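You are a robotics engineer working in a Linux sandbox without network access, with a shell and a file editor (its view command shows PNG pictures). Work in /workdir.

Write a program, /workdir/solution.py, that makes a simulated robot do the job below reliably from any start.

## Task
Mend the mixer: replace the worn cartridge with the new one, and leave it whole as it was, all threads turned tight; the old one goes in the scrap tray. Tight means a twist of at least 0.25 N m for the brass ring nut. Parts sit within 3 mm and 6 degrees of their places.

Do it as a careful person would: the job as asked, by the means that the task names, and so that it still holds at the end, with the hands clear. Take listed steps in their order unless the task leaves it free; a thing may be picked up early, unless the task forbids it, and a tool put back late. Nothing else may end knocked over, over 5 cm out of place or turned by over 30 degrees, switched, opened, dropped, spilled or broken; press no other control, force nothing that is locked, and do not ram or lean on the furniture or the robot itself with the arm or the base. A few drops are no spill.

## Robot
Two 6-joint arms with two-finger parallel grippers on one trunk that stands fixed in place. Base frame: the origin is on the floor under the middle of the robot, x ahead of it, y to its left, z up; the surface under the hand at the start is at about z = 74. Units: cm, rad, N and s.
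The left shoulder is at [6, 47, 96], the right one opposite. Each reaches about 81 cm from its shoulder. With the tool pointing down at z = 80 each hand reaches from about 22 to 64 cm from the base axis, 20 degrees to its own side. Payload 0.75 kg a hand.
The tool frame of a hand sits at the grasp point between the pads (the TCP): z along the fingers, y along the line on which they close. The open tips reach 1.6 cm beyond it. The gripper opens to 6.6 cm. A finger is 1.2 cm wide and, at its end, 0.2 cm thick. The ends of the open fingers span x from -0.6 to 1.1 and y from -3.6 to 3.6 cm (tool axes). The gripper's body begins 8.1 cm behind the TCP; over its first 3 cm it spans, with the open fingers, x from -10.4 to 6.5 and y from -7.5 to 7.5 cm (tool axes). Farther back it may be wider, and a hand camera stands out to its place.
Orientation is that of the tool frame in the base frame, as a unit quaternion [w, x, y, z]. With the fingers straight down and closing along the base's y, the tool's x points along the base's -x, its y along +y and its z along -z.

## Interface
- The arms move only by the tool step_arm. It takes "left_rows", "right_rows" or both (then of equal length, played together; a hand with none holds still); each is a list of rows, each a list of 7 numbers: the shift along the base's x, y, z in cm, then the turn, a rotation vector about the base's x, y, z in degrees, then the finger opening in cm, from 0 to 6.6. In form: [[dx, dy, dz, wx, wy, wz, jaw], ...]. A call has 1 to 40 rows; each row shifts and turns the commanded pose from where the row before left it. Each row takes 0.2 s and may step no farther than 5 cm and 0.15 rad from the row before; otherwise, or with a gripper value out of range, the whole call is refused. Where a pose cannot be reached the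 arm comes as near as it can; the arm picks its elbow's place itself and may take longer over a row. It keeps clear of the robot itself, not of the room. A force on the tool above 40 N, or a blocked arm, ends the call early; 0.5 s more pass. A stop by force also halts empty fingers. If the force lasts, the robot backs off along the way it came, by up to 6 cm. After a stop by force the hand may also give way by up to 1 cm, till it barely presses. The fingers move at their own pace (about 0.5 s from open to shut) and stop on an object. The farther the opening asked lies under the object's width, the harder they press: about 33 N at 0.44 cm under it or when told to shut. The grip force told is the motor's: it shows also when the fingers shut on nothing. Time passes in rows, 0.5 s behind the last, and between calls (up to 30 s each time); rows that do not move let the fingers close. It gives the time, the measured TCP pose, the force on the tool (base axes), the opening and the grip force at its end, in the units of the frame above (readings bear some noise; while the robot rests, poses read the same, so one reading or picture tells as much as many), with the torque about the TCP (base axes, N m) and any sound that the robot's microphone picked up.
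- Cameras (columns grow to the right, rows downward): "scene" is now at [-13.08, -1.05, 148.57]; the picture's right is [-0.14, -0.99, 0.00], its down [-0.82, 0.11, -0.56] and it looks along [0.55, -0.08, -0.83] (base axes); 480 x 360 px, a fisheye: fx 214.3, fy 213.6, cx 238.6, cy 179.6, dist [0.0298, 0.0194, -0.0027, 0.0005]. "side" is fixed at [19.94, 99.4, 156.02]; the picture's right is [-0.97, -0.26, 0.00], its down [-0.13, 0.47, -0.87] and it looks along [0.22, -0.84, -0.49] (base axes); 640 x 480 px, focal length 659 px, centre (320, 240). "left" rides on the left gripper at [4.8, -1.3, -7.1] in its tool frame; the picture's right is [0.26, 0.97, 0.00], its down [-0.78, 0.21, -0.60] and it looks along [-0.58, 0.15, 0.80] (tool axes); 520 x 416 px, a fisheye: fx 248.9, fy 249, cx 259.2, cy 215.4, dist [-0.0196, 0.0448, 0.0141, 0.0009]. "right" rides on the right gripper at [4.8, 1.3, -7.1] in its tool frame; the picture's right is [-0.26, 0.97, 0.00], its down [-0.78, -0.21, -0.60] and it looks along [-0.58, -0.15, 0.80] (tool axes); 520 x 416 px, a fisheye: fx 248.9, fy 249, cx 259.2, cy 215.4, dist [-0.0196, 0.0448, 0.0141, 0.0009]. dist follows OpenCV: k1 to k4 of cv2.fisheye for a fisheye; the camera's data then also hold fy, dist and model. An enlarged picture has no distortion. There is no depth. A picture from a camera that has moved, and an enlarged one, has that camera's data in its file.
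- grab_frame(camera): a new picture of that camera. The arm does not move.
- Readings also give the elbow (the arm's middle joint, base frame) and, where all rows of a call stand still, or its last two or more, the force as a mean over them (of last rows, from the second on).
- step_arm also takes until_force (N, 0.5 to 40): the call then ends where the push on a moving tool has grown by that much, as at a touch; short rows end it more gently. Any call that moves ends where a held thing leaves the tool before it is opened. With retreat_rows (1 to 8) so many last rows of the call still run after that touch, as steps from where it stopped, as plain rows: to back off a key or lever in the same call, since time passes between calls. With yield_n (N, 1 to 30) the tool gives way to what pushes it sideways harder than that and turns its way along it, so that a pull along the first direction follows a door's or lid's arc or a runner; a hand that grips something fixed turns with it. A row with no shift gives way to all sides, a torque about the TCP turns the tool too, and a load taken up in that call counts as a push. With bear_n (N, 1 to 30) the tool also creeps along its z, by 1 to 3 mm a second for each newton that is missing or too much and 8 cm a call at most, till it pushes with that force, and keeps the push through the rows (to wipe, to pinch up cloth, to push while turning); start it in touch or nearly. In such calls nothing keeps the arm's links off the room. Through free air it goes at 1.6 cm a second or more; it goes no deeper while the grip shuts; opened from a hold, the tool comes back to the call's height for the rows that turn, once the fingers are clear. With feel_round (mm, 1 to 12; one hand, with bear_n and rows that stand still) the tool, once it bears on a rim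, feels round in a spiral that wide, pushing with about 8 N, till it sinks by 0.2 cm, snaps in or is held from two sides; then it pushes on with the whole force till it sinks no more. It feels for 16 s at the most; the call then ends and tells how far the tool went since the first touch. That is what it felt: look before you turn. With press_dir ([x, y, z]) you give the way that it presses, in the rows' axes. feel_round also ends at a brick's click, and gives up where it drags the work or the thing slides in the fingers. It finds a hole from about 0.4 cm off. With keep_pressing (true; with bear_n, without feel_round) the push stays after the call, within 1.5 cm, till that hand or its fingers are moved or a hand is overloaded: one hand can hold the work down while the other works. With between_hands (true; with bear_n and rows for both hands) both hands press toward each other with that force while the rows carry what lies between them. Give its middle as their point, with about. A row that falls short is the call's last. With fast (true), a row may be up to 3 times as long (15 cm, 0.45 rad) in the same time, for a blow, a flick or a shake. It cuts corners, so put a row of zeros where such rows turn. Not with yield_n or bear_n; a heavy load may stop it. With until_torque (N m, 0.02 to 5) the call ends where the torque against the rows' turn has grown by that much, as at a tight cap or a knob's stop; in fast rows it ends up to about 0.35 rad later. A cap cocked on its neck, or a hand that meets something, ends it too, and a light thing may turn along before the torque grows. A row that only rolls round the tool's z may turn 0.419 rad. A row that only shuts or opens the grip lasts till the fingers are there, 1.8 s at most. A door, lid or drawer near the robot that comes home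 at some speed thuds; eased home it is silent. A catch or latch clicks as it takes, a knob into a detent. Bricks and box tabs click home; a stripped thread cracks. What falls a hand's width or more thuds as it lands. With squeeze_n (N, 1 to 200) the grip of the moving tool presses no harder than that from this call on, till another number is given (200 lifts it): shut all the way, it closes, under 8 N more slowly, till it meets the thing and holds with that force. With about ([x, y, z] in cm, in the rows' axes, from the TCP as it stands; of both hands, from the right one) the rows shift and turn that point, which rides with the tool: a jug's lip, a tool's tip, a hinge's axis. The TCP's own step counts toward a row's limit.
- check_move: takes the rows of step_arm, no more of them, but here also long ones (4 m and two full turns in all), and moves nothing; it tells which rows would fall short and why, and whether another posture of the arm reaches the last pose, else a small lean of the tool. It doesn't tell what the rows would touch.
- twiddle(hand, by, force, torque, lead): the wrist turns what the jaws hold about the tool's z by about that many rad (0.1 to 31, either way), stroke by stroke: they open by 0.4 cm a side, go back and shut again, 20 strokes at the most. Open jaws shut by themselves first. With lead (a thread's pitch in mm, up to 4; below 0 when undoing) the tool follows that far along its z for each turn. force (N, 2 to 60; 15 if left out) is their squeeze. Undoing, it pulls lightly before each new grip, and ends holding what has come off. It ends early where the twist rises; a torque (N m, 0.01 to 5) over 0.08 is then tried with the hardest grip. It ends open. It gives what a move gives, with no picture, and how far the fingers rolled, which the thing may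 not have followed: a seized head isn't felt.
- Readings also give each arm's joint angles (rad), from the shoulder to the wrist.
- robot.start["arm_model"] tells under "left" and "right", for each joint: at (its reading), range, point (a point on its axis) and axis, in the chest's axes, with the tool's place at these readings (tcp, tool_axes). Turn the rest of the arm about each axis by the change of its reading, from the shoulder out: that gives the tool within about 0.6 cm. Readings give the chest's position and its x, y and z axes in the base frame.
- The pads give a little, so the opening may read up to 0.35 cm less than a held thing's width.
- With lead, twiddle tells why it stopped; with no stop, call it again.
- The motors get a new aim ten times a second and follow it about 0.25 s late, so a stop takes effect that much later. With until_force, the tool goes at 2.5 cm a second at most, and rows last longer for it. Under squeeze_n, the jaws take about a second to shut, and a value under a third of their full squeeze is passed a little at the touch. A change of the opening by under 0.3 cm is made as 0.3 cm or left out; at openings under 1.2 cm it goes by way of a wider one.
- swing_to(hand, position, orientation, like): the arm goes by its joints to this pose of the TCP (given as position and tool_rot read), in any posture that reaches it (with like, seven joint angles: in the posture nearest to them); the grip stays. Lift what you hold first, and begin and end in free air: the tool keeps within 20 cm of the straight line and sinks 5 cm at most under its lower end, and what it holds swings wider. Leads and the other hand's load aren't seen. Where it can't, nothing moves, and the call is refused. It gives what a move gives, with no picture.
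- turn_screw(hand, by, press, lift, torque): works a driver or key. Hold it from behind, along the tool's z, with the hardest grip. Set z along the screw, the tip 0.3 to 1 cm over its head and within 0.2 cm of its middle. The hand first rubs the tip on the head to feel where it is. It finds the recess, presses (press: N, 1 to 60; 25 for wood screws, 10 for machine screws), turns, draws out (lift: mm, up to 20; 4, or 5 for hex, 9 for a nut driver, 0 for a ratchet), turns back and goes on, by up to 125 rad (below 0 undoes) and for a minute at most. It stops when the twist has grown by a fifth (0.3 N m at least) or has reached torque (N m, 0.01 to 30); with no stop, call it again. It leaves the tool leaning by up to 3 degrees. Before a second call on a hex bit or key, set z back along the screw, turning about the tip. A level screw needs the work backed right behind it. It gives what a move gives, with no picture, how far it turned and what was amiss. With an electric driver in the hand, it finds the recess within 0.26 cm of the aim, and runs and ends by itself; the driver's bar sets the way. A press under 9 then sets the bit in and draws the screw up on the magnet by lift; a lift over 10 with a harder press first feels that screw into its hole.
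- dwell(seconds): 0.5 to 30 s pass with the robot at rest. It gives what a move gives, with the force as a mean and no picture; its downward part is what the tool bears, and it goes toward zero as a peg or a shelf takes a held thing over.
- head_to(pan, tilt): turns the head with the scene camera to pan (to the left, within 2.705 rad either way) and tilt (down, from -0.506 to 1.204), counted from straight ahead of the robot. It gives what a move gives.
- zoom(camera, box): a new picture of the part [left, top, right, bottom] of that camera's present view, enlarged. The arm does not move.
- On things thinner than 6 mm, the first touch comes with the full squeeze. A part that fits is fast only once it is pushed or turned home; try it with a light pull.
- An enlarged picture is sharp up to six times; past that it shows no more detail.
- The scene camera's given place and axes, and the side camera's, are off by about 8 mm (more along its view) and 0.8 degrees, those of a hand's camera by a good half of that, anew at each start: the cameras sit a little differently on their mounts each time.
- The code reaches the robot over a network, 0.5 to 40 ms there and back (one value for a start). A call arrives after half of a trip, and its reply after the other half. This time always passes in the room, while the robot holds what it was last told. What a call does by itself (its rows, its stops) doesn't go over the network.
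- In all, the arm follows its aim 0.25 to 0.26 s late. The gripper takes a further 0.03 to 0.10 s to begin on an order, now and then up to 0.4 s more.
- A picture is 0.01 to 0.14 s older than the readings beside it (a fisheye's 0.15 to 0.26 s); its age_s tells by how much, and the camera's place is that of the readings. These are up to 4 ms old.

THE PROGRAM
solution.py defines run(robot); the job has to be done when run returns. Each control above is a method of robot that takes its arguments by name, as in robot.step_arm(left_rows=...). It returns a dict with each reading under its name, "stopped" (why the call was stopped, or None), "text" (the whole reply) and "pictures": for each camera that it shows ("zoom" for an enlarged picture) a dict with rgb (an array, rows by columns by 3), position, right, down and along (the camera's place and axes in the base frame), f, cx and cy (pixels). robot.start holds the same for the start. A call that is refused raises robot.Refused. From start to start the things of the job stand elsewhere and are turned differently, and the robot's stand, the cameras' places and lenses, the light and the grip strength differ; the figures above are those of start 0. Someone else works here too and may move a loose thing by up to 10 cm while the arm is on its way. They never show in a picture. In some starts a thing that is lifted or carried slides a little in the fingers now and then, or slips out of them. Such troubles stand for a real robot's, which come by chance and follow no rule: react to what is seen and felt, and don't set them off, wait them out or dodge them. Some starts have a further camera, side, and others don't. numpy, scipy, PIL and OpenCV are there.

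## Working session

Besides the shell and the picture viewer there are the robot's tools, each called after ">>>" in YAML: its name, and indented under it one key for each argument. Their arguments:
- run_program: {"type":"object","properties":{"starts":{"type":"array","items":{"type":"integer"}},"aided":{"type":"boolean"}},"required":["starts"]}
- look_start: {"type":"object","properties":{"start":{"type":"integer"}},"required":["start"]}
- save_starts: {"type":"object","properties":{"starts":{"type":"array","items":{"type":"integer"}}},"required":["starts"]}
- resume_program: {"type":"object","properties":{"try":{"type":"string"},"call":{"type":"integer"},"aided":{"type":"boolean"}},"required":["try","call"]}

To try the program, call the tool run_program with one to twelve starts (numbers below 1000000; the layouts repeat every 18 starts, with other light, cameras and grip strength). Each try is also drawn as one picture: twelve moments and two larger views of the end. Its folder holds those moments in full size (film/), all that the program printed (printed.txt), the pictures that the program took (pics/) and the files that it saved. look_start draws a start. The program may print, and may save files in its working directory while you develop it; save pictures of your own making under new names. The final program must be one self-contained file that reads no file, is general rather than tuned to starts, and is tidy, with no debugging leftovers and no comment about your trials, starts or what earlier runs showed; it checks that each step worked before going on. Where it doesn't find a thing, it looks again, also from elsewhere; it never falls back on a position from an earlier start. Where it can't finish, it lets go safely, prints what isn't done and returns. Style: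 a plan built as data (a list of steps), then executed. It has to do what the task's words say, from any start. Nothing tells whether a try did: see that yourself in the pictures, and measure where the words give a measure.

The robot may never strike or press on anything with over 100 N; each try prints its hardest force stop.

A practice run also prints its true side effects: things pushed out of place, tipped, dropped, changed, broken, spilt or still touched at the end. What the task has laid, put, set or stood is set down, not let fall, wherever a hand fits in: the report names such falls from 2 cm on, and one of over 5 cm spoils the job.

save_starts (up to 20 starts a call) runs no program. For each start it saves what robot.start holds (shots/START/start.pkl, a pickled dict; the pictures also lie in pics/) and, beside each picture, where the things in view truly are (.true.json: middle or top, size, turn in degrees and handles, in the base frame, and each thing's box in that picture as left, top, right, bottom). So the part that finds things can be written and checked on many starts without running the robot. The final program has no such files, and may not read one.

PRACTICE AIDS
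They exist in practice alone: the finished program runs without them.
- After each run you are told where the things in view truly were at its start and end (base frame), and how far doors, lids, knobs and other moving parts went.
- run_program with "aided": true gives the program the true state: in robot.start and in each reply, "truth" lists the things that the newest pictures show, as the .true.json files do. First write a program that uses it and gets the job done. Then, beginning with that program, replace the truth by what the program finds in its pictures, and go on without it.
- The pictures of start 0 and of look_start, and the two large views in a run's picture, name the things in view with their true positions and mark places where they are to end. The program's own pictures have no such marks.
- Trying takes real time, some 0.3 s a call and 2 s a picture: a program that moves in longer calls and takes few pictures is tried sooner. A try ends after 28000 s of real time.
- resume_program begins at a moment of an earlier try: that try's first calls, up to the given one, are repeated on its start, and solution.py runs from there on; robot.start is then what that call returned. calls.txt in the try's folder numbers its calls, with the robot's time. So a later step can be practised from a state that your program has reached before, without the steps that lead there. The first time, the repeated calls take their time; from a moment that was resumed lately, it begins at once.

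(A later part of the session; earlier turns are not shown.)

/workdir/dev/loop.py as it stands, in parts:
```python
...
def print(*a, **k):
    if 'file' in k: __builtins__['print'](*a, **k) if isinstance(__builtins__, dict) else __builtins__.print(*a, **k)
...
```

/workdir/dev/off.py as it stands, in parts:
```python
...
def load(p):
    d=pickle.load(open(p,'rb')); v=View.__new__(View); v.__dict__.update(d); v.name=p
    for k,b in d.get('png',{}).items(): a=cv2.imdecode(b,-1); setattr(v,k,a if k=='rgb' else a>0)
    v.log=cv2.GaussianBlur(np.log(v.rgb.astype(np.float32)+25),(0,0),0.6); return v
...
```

```bash
cd /workdir && sed -n 1535,1965p solution.py
```

```text
# ---------------------------------------------------------------- the job

STROKE = 90             # the wrist turns the nut from so many degrees on one side to as many on the other
TIGHT = 0.55            # N m as read; the reading holds some friction
MEETING = (37, 0, 110)  # where one hand passes a part to the other
AREAS = [((47, -20), 26), ((47, 0), 26), ((47, 20), 26)]      # middles and half widths of what lies within reach


def fitting_tilts(part):
    """A part that has to be turned to the mixer is held with the fingers straight down."""
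    return TILTS[:1] if part.period else TILTS


class Job:
    def __init__(self, robot):
        self.robot, self.arms = robot, [Arm(robot, name) for name in ("right", "left")]
        self.head = self.bench = self.main = None
        self.finds = []

    # -- getting about

    def park(self, arm):
        if apart(arm.pose, arm.parking)[0] > 5:
            arm.go(*(self.bench.route(arm, arm.parking, arm.jaw) if self.bench else [arm.parking]), pace=3)

    def travel(self, arm, goal, jaw=OPEN):
        for other in self.arms:
            if other is not arm:
                self.park(other)
        arm.go(*self.bench.route(arm, goal, jaw), pace=3, jaw=None if arm.held else jaw)

    def rise(self, arm, cm, pace=1.0, way=UP):
        arm.go(arm.within_reach(shift(*cm * way) @ arm.pose), pace=pace)

    def let_go(self, arm, jaw=OPEN):
        arm.ease()
        arm.grip(jaw)
        self.rise(arm, LIFT + 1)

    # -- looking

    def survey(self):
        """Find the mixer and the table's edges."""
        for arm in self.arms:
            self.park(arm)
        self.head = Head(self.robot)
        mixer = self.find_mixer()
        at, view = mixer[:3, 3], self.head.first
        front = nearest_border(view, at, 180, 4, (-35, 35), -LIGHT / 0.2)
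        if front is None:
            raise Trouble("the table's edge is not seen")
        sides = [nearest_border(view, at, way, 4, (-15, 15), -LIGHT / 0.2) for way in (-90, 90)]
        self.bench = Bench(mixer, [edge for edge in (front, *sides) if edge is not None], find_leaflet(view, mixer))
        self.arms.sort(key=lambda arm: norm(arm.points[1] - at))
        self.main = self.arms[0]

    def find_mixer(self):
        shape = mixer_shape({part: part.home for part in (WORN, NUT, DOME, LEVER)})
        for middle, half in AREAS:
            view = self.head.look(np.array([*middle, TABLE + 8]), half)
            for lever in lever_guesses(view, np.array([*middle, TABLE + LEVER.home]), half):
                guess, cov = inv(view.pose) @ lever @ shift(z=-LEVER.home), spread((2, 2, 0.8), (0.8, 0.8, 8))
                dots = view.project(apply(lever, DOTS))
                found = fit(view, *pinned(view, guess, cov, DOTS + UP * LEVER.home, dots, 1.0), shape)
                if found.share > 0.45:
                    return stood(view, found.pose)
        raise Trouble("the mixer is not seen")

    def calibrate(self):
        """Let each hand learn its true place from a few views of the mixer."""
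        mixer, shape = self.bench.mixer, mixer_shape(self.bench.seated)
        for arm in self.arms[::-1]:
            arm.anchor, good = mixer, 0
            tilt, turns = (0, (0, 55, -55, 25, -25, 90)) if arm is self.main else (25, (0, 25, -25, 10, -10, 35))
            for askew in turns:
                self.travel(arm, arm.within_reach(arm.facing(apply(mixer, (0, 0, 24 if good else 27)), askew, tilt)))
                view = arm.look()
                if arm.learn_seat(view):
                    levers = [] if good else lever_guesses(view, apply(mixer, UP * LEVER.home), 10)
                    options = [view.project(apply(lever, DOTS)) for lever in levers] + [None]
                    good += any(arm.learn_place(view, mixer, shape, dots, least=0.35) for dots in options)
                if good == 3:
                    break
            else:
                raise Trouble("the %s hand's camera does not see the mixer" % arm.name)

    def sight_mixer(self, arm, doubtful=None):
        view = arm.look()
        if arm.held:
            view.hide_part(arm.held, arm.pose @ arm.hold)
        if not arm.learn_place(view, self.bench.mixer, mixer_shape(self.bench.seated, doubtful)):
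            raise Trouble("the mixer does not look as it should")
        return view

    def sight_seated(self, arm, part, play):
        """See how a part sits on the mixer, within play of its last place. Gives its pose from there, or None."""
        view, pose, shape = self.sight_mixer(arm, part), self.bench.pose(part), seated_shape(part)
        close, found = closer(arm, view, part, fit(view, inv(view.pose) @ pose, play, shape), shape)
        if found.share < CLEAR:
            return None
        off = inv(pose) @ close.pose @ found.pose
        self.bench.seated[part] = max(self.bench.seated[part] + off[2, 3], part.home)
        return off

    def sight(self, camera, part, middle=None, half=14):
        """Look for a part on the table, round middle or its last place. True if it is found."""
        last = self.bench.places.get(part)
        middle, hand = last[:3, 3] if middle is None else middle, camera is not self.head
        view = camera.look() if hand else camera.look(middle, half)
        self.bench.hide_others(view, part)
        if hand and camera.held:
            view.hide_part(camera.held, camera.pose @ camera.hold)
        options = [guess for guess in guesses(view, part, middle, half) if self.bench.inland(guess[:3, 3]) > -1][:4]
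        groups = [[guess] for guess in options]
        if last is not None:
            options = [guess if part.period else upright(guess[:3, 3], heading(last)) for guess in options]
            options.sort(key=lambda guess: apart(guess, last)[0])
            near = sum(apart(guess, last)[0] < 2.5 for guess in options)
            groups = [options[:near] + [last]] + [[guess] for guess in options[near:]]
        cov = spread((0.7, 0.7, 0.4), (1.5, 1.5, 15 if part.period else 0.1))
        for group in groups:
            poses = [inv(view.pose) @ guess @ spin(yaw) for guess in group for yaw in part.yaws]
            rough = best_fit(view, poses, cov, part.shape)
            if rough.share < 0.25 or rough.score < 10:
                continue
            close, found = closer(camera, view, part, rough)
            if found.share < CLEAR or not right_colour(close, found, part):
                continue
            if hand and part is NEW:
                found = lugs_sorted_out(close, found)
            if hand and part is not TRAY:
                camera.learn_level(close, found)
            self.bench.places[part] = stood(close, found.pose)
            return True
        return False

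    def search(self, part):
        """Look for a part all over the table: with the head, then with the hands."""
        self.bench.forget(part)
        for arm in self.arms:
            self.park(arm)
        if any(self.sight(self.head, part, np.array([*middle, TABLE]), half) for middle, half in AREAS):
            return
        for arm in self.arms:
            for far, side in ((35, 0), (50, 0), (50, -12), (35, 14)):
                at = np.array([far, side * arm.side, TABLE])
                self.travel(arm, arm.within_reach(arm.facing(at + 26 * UP)))
                if self.sight(arm, part, at, 22):
                    return
        raise Trouble("the %s is not seen" % part.name)

    def sight_fallen(self, arm, part):
        """Look anew at a fallen part. True if it is still there."""
        view, pose = arm.look(), self.bench.places[part]
        rough = fit(view, inv(view.pose) @ pose, spread(0.45, (4, 4, 6 if part is LEVER else 0.1)), part.any_way)
        close, found = closer(arm, view, part, rough, part.any_way)
        if found.whole > CLEAR:
            self.bench.places[part] = close.pose @ found.pose
        return found.whole > CLEAR

    def look_over(self, part, at):
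        """Look from above for a part that lies any way near a point. Gives how well it shows, and its pose."""
        bench, above, shape = self.bench, np.array([*at[:2], TABLE + 24]), part.any_way
        arm = max(self.arms, key=lambda arm: min(arm.spare(arm.facing(above)), 0))
        self.travel(arm, arm.within_reach(arm.facing(above)))
        view = arm.look()
        if bench.on_axis(upright(at)):
            arm.learn_place(view, bench.mixer, mixer_shape(bench.seated))
            view, groups, slide = arm.enlarge(square(at, 6)), perched_poses(part, bench.mixer), 0.5
            shape = seated_shape(part) if part in (NEW, WORN) else shape
        else:
            levels = [0, BLOCK[2]] if norm((at - bench.mixer[:3, 3])[:2]) < 14 else [0]
            view, groups, slide = arm.enlarge(square(at, 8)), lying_poses(part, at, levels), 1.7
            bench.hide_others(view, part)
        close, found = closer(arm, view, part, best_lie(view, part, groups, shape, slide), shape)
        pose = close.pose @ found.pose
        return found.whole * right_colour(close, found, part) * (bench.inland(pose[:3, 3]) > -0.5), pose

    def search_fallen(self, part):
        """Look for a part that may have fallen: on the mixer, wherever the table has changed, and where it was."""
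        bench = self.bench
        bench.forget(part)
        for arm in self.arms:
            self.park(arm)
        self.robot.dwell(seconds=2)
        view, last = self.head.look(*WORKPLACE), bench.last[part][:3, 3]
        bench.hide_others(view, part)
        points = [at for at in self.head.changes(view) if bench.inland(at) > -0.5][:5]
        points.insert(1, bench.mixer[:3, 3] + UP * (part.home + 2))
        merit, pose = CLEAR, None
        for at in points + ([last] if last[2] < TABLE + 8 else []):
            shows, seen = self.look_over(part, at)
            shows -= 0.06 * sum(thing is part and apart(seen, tried)[0] < 3 for thing, tried in self.finds)
            if shows > merit:
                merit, pose = shows, seen
            if merit > 0.44:
                break
        if pose is None:
            raise Trouble("the %s is not seen" % part.name)
        self.finds.append((part, pose))
        bench.note_fallen(part, pose)

    def locate(self, part):
        if self.bench.knows(part) or self.holder(part):
            return
        if part.lies and part in self.bench.last:
            self.search_fallen(part)
        else:
            self.search(part)

    # -- taking and setting down

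    def sight_again(self, arm, part):
        if self.bench.is_loose(part):
            self.sight_seated(arm, part, spread((0.1, 0.1, 0.4), (3, 3, 4 if part.period else 0.1)))
        elif part in self.bench.seated:
            self.sight_mixer(arm)
        elif part in self.bench.fallen:
            return self.sight_fallen(arm, part) or self.search_fallen(part)
        else:
            return self.sight(arm, part) or self.search(part)
        return True

    def reach_for(self, arm, part, tilts=(0,)):
        """Bring the open fingers round a part, wherever it is. Gives its width between them."""
        seen = False
        for _ in range(7):
            grip = self.bench.best_grip(arm, part, tilts)
            if grip is None:
                raise Trouble("the %s hand cannot get at the %s" % (arm.name, part.name))
            (tool, width, jaw), fallen = grip, part in self.bench.fallen
            way = -tool[:3, 2] if fallen else UP
            ready = shift(*way * (LIFT + fallen)) @ tool
            distance, angle = apart(arm.pose, ready)
            if not seen or distance > 5 or angle > 10 or jaw != arm.jaw:
                self.travel(arm, arm.within_reach(shift(*2.6 * way) @ ready), jaw)
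            elif fallen and (distance > 0.7 or angle > 3):
                arm.go(ready, pace=1)
            elif fallen:
                if arm.sink(tool, way=way) or arm.over(tool) < 1:
                    return width
                arm.ease()
                arm.go(ready, pace=1)
            elif not arm.is_at(ready, 0, 0.15):
                arm.settle(ready, within=0.08)
            else:
                arm.lower_to(tool)
                return width
            seen = self.sight_again(arm, part)
        raise Trouble("the hand does not come to rest over the %s" % part.name)

    def pick_up(self, arm, part, tilts=(0,)):
        """Take a part and lift it straight up: off the table, or clear of the mixer."""
        width = self.reach_for(arm, part, tilts)
        pose, way = self.bench.pose(part), -arm.pose[:3, 2] if part in self.bench.fallen else UP
        self.bench.forget(part)
        arm.shut_on(part, width)
        arm.held, arm.hold = part, inv(arm.pose) @ pose
        if self.bench.on_axis(pose):
            self.rise(arm, max((self.clear_of_mixer() - pose)[2, 3], 2), pace=0.5)
        else:
            self.rise(arm, 3.5, way=way)
            if arm.has(part):
                arm.measure_hold(arm.look())

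    def clear_of_mixer(self):
        """The pose of a part that hangs clear over the mixer's axis."""
        top = max([MIXER.bars[1][1][2]] + [z + part.skin()[-1][:, 2].max() for part, z in self.bench.seated.items()])
        return self.bench.mixer @ shift(z=top + 2)

    def take_out(self, part, tilts=(0,)):
        if part is NUT:
            self.unscrew()
        self.pick_up(self.main, part, tilts)

    def set_down(self, arm, pose):
        """Stand the held part in a pose on the table or in the tray."""
        part = arm.held
        self.travel(arm, shift(z=3.2) @ pose @ inv(arm.hold))
        arm.measure_hold(arm.look())
        tool = pose @ inv(arm.hold)
        arm.settle(shift(z=0.8) @ tool, tip=part.grip, within=0.25, tries=3)
        self.land(arm, pose)

    def land(self, arm, pose):
        """Lower the held part the last bit, till it stands, and let go."""
        part, tool = arm.held, pose @ inv(arm.hold)
        arm.lower_to(tool, 0.1)
        while arm.strain < 0.25 and arm.over(tool) > -0.6:
            arm.lower(0.25)
        self.bench.places[part] = upright([*(arm.pose @ arm.hold)[:2, 3], TABLE], heading(pose))
        self.let_go(arm, opening(part.width))

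    def set_aside(self, arm, taker=None, tilts=(0,)):
        """Stand the held part on the table; if that can be, where the taker can get it."""
        part, hangs = arm.held, not arm.has(arm.held)
        hold = arm.hold @ shift(*HUB) @ pitch(-arm.tilt()) @ shift(*-HUB) if hangs else arm.hold
        pose = self.bench.best_spot(arm, part, inv(hold), taker, tilts)[1]
        pose = self.bench.best_spot(arm, part, inv(hold))[1] if pose is None else pose
        if pose is None:
            raise Trouble("there is no room on the table for the %s" % part.name)
        if hangs:
            self.tip_up(arm, pose, hold)
        else:
            self.set_down(arm, pose)
        if not self.sight(arm, part):
            self.bench.forget(part)
            self.locate(part)

    def tip_up(self, arm, pose, hold):
        """Stand the lever that hangs by its hub: with its tip on the table it turns in the fingers, into a hold."""
        tip, arc = LEVER_ARM[1] - HUB, []
        for down in np.linspace(arm.tilt(), 24, 8):
            hub = [norm(tip), 0, 0.3] - apply(pitch(down), tip)
            arc.append(pose @ shift(*hub - HUB) @ inv(hold))
        self.travel(arm, shift(z=2) @ arc[0])
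        arm.go(*arc, pace=0.6)
        arm.hold = hold
        self.land(arm, pose)

    def put_back(self, arm):
        """Lay the held part down as it was picked up."""
        tool = self.bench.last[arm.held] @ inv(arm.hold)
        self.travel(arm, shift(z=3.2) @ tool)
        arm.sink(tool)
        self.let_go(arm, opening(arm.width))

    def stand_ready(self, taker, part, tilts):
        """See to it that a part stands on the table where the taker can get it with one of these tilts."""
        bench = self.bench
        for _ in range(4):
            self.locate(part)
            if bench.knows(part) and part not in bench.fallen and bench.best_grip(taker, part, tilts):
                return
            self.relay(taker, part, tilts)
        raise Trouble("the %s does not come within the %s hand's reach" % (part.name, taker.name))

    def relay(self, taker, part, tilts):
        arm = self.holder(part) or self.get_hold(part, taker, tilts)
        self.set_aside(arm if arm.can_stand() else self.hand_over(arm, taker, tilts), taker, tilts)

    def make_room(self, part):
        """Move a loose neighbour away, if that is what keeps the hands from a part."""
        bench = self.bench
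        for other, place in list(bench.places.items()):
            if other not in bench.fallen and not bench.in_tray(place):
                del bench.places[other]
                helps, bench.places[other] = self.pincher(part), place
                if helps:
                    return self.relay(self.main, other, fitting_tilts(other))

    def holder(self, part):
        return next((arm for arm in self.arms if arm.held is part), None)

    def pincher(self, part):
        return next((arm for arm in self.arms if self.bench.best_pinch(arm, part)), None)

    def get_hold(self, part, taker, tilts):
        """Pick a part up with a hand that can bring it to the taker, or else in any way. Gives that hand."""
        bench = self.bench
        for tilt, arm in product(() if part in bench.fallen else TILTS, self.arms):
            if bench.best_grip(arm, part, [tilt]) and bench.can_relay(arm, part, tilt, taker, tilts):
                self.pick_up(arm, part, [tilt])
                return arm
        bench.fallen.add(part)
        if not self.pincher(part):
            self.make_room(part)
        arm = self.pincher(part) or taker
        self.pick_up(arm, part)
        return arm

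    def fetch(self, taker, part, tilts):
        self.stand_ready(taker, part, tilts)
        self.pick_up(taker, part, tilts)

    # -- righting a fallen part

    def hand_over(self, giver, taker, tilts):
        """Pass a part that is held from its side or foot to the other hand, which takes it from its top."""
        part, other = giver.held, self.arms[giver is self.arms[0]]
        tilt = next((tilt for tilt in TILTS if self.bench.can_relay(other, part, tilt, taker, tilts)), 0)
        own = inv(giver.hold)
        grip = second_grip(part, own, giver.width, tilt)[0]
        across = Rotation.align_vectors([[0, other.side, 0]], [own[:3, 2] - grip[:3, 2]])[0].as_matrix()
        meeting = min((shift(*MEETING) @ pitch(degrees) @ frame(across) for degrees in range(0, 360, 20)),
                      key=lambda pose: max(giver.effort(pose @ own), other.effort(pose @ grip)))
        self.travel(giver, giver.waiting)
        other.grip(opening(part.width))
        try:
            giver.swing(meeting @ own)
            other.swing(meeting @ grip @ shift(z=-9))
            hold = self.close_in(other, part, giver.pose @ giver.hold, grip)
            other.shut_on(part, part.width)
            giver.grip(opening(giver.width))
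            other.held, other.hold = part, hold
        finally:
            self.separate(giver, other)
        return other

    def close_in(self, arm, part, pose, grip):
        """Bring the open fingers round a part that the other hand holds out. Gives its pose in the tool's axes."""
        cov = spread(0.7, (5, 5, 15 if part.period else 0.1))
        for back in (5, 2.5, 2.5, 2.5):
            view = arm.look()
            rough = best_fit(view, [inv(view.pose) @ pose @ spin(yaw) for yaw in part.yaws], cov, part.shape)
            close, found = closer(arm, view, part, rough)
            if found.share < CLEAR:
                raise Trouble("the %s hand does not see the %s in the other one" % (arm.name, part.name))
            seen = close.pose @ found.pose
            grip = grip if part is LEVER else spin(heading(inv(seen) @ pose)) @ grip
            pose, cov = seen, spread(0.3, (2, 2, 5 if part.period else 0.1))
            if norm((inv(pose @ grip) @ arm.pose)[:3, 3] + 2.5 * UP) < 0.3:
                break
            arm.go(pose @ grip @ shift(z=-back), pace=1)
        arm.go(pose @ grip @ shift(z=-0.35), pace=1)
        return inv(arm.pose) @ pose

    def separate(self, *arms):
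        """Take the hands apart, the empty one first, and point them down again."""
        for arm in sorted(arms, key=lambda arm: arm.held is not None):
            if not arm.held:
                arm.grip(arm.jaw or opening(arm.gap))
                arm.go(arm.pose @ shift(z=-7 * (arm.pose[1, 3] * arm.side < 6)), pace=1.5)
            arm.swing(arm.waiting if arm.held else arm.parking)

    # -- the nut

    def grip_nut(self, askew):
        self.main.grip(OPEN)
        self.main.roll_round(apply(self.bench.pose(NUT), UP * NUT.grip), askew)
        self.main.shut_on(NUT, NUT.width)
```

```bash
cd /workdir && python3 - <<'E'
import cv2,numpy as np,json
names='042_right 045_right 053_right 065_zoom 079_right 081_zoom'.split()
ims=[]
for n in names:
    im=cv2.resize(cv2.imread(f'runs/062_start324/pics/{n}.png'),(520,416),interpolation=cv2.INTER_AREA)
    cv2.putText(im,n,(4,16),0,.55,(0,255,255),1); ims.append(im)
    try: print(n, json.load(open(f'runs/062_start324/pics/{n}.json')).get('position'))
    except Exception as e: print(n,e)
cv2.imwrite('/tmp/p324.png',np.vstack([np.hstack(ims[i:i+3]) for i in range(0,6,3)]))
E
sed -n 28,56p runs/062_start324/calls.txt | tr '\n' ';'
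```

```text
042_right [36.99, -13.61, 104.6]
045_right [38.52, -12.41, 103.95]
053_right [38.62, -12.64, 101.26]
065_zoom [-12.82, 0.01, 148.78]
079_right [37.3, -18.21, 104.95]
081_zoom [37.33, -18.18, 104.97]
28 45.4 s grab_frame;29 48.5 s step_arm;30 49.6 s dwell;31 49.6 s grab_frame;32 54.1 s step_arm;33 55.2 s dwell;34 55.2 s grab_frame;35 58.4 s step_arm;36 59.5 s dwell;37 59.5 s grab_frame;38 61.0 s step_arm;39 63.3 s step_arm;40 66.2 s step_arm;41 67.3 s dwell;42 68.4 s dwell;43 68.5 s grab_frame;44 70.5 s step_arm;45 72.2 s step_arm;46 74.9 s step_arm;47 76.9 s step_arm;48 78.3 s step_arm;49 79.8 s step_arm;50 84.5 s step_arm;51 87.1 s dwell;52 87.1 s zoom;53 91.5 s step_arm;54 92.6 s dwell;55 93.7 s dwell;56 93.7 s grab_frame;
```

View /tmp/p324.png

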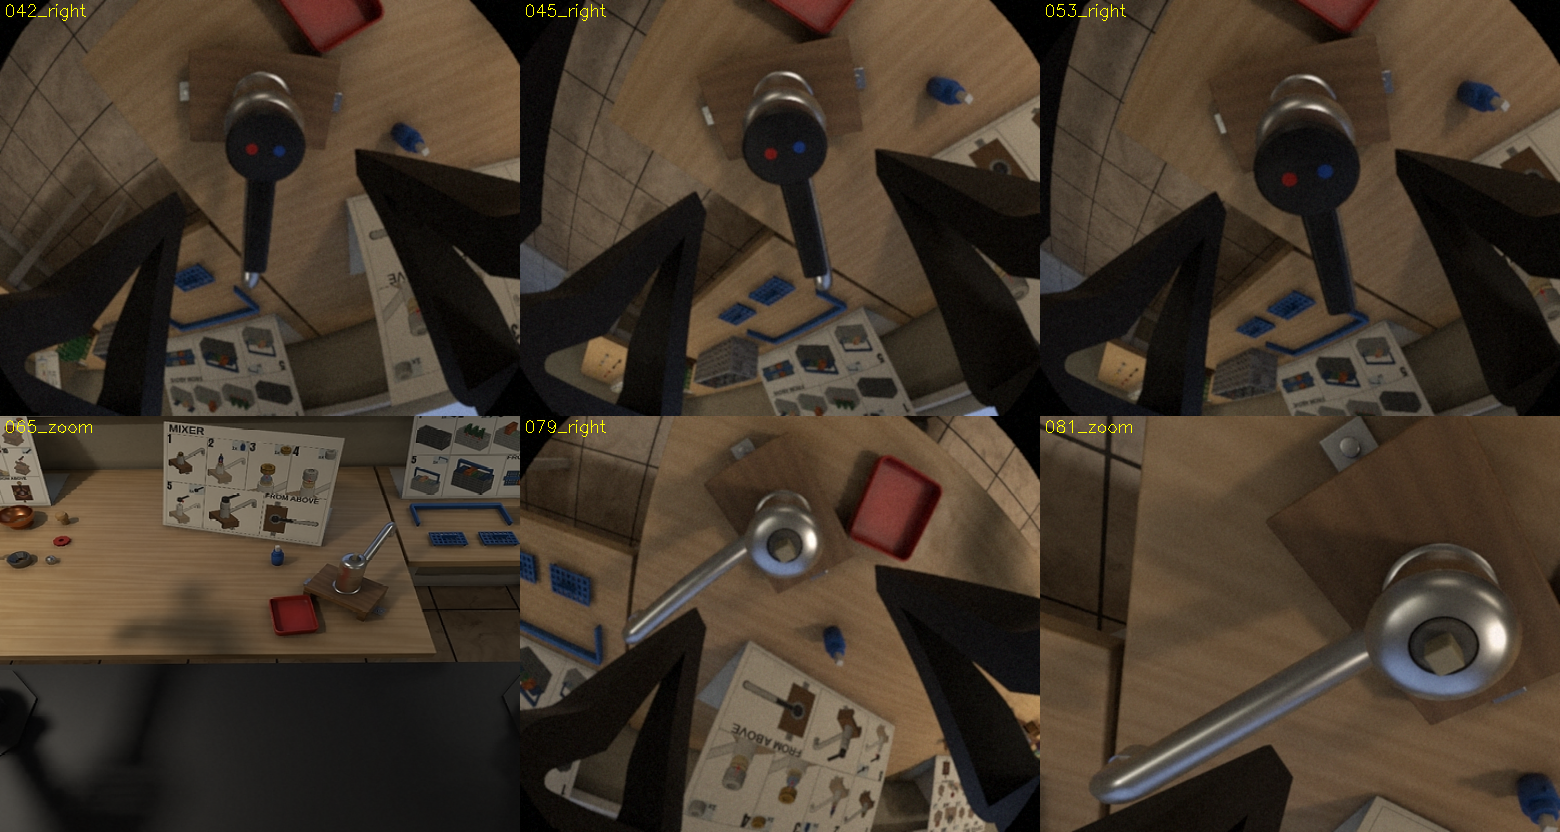

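```bash
cd /workdir && cmp solution.py runs/062_start329/solution.py && cmp solution.py runs/061_start312/solution.py && echo "identical to the tried file"; grep -n -E "^(import|from) " solution.py; grep -c -i -E "truth|pickle|open\(|imread|imwrite|np\.load" solution.py
```

```text
identical to the tried file
6:import heapq
7:from dataclasses import dataclass, replace
8:from functools import lru_cache, partial
9:from itertools import product
11:import cv2
12:import numpy as np
13:from scipy.spatial.transform import Rotation
0
```

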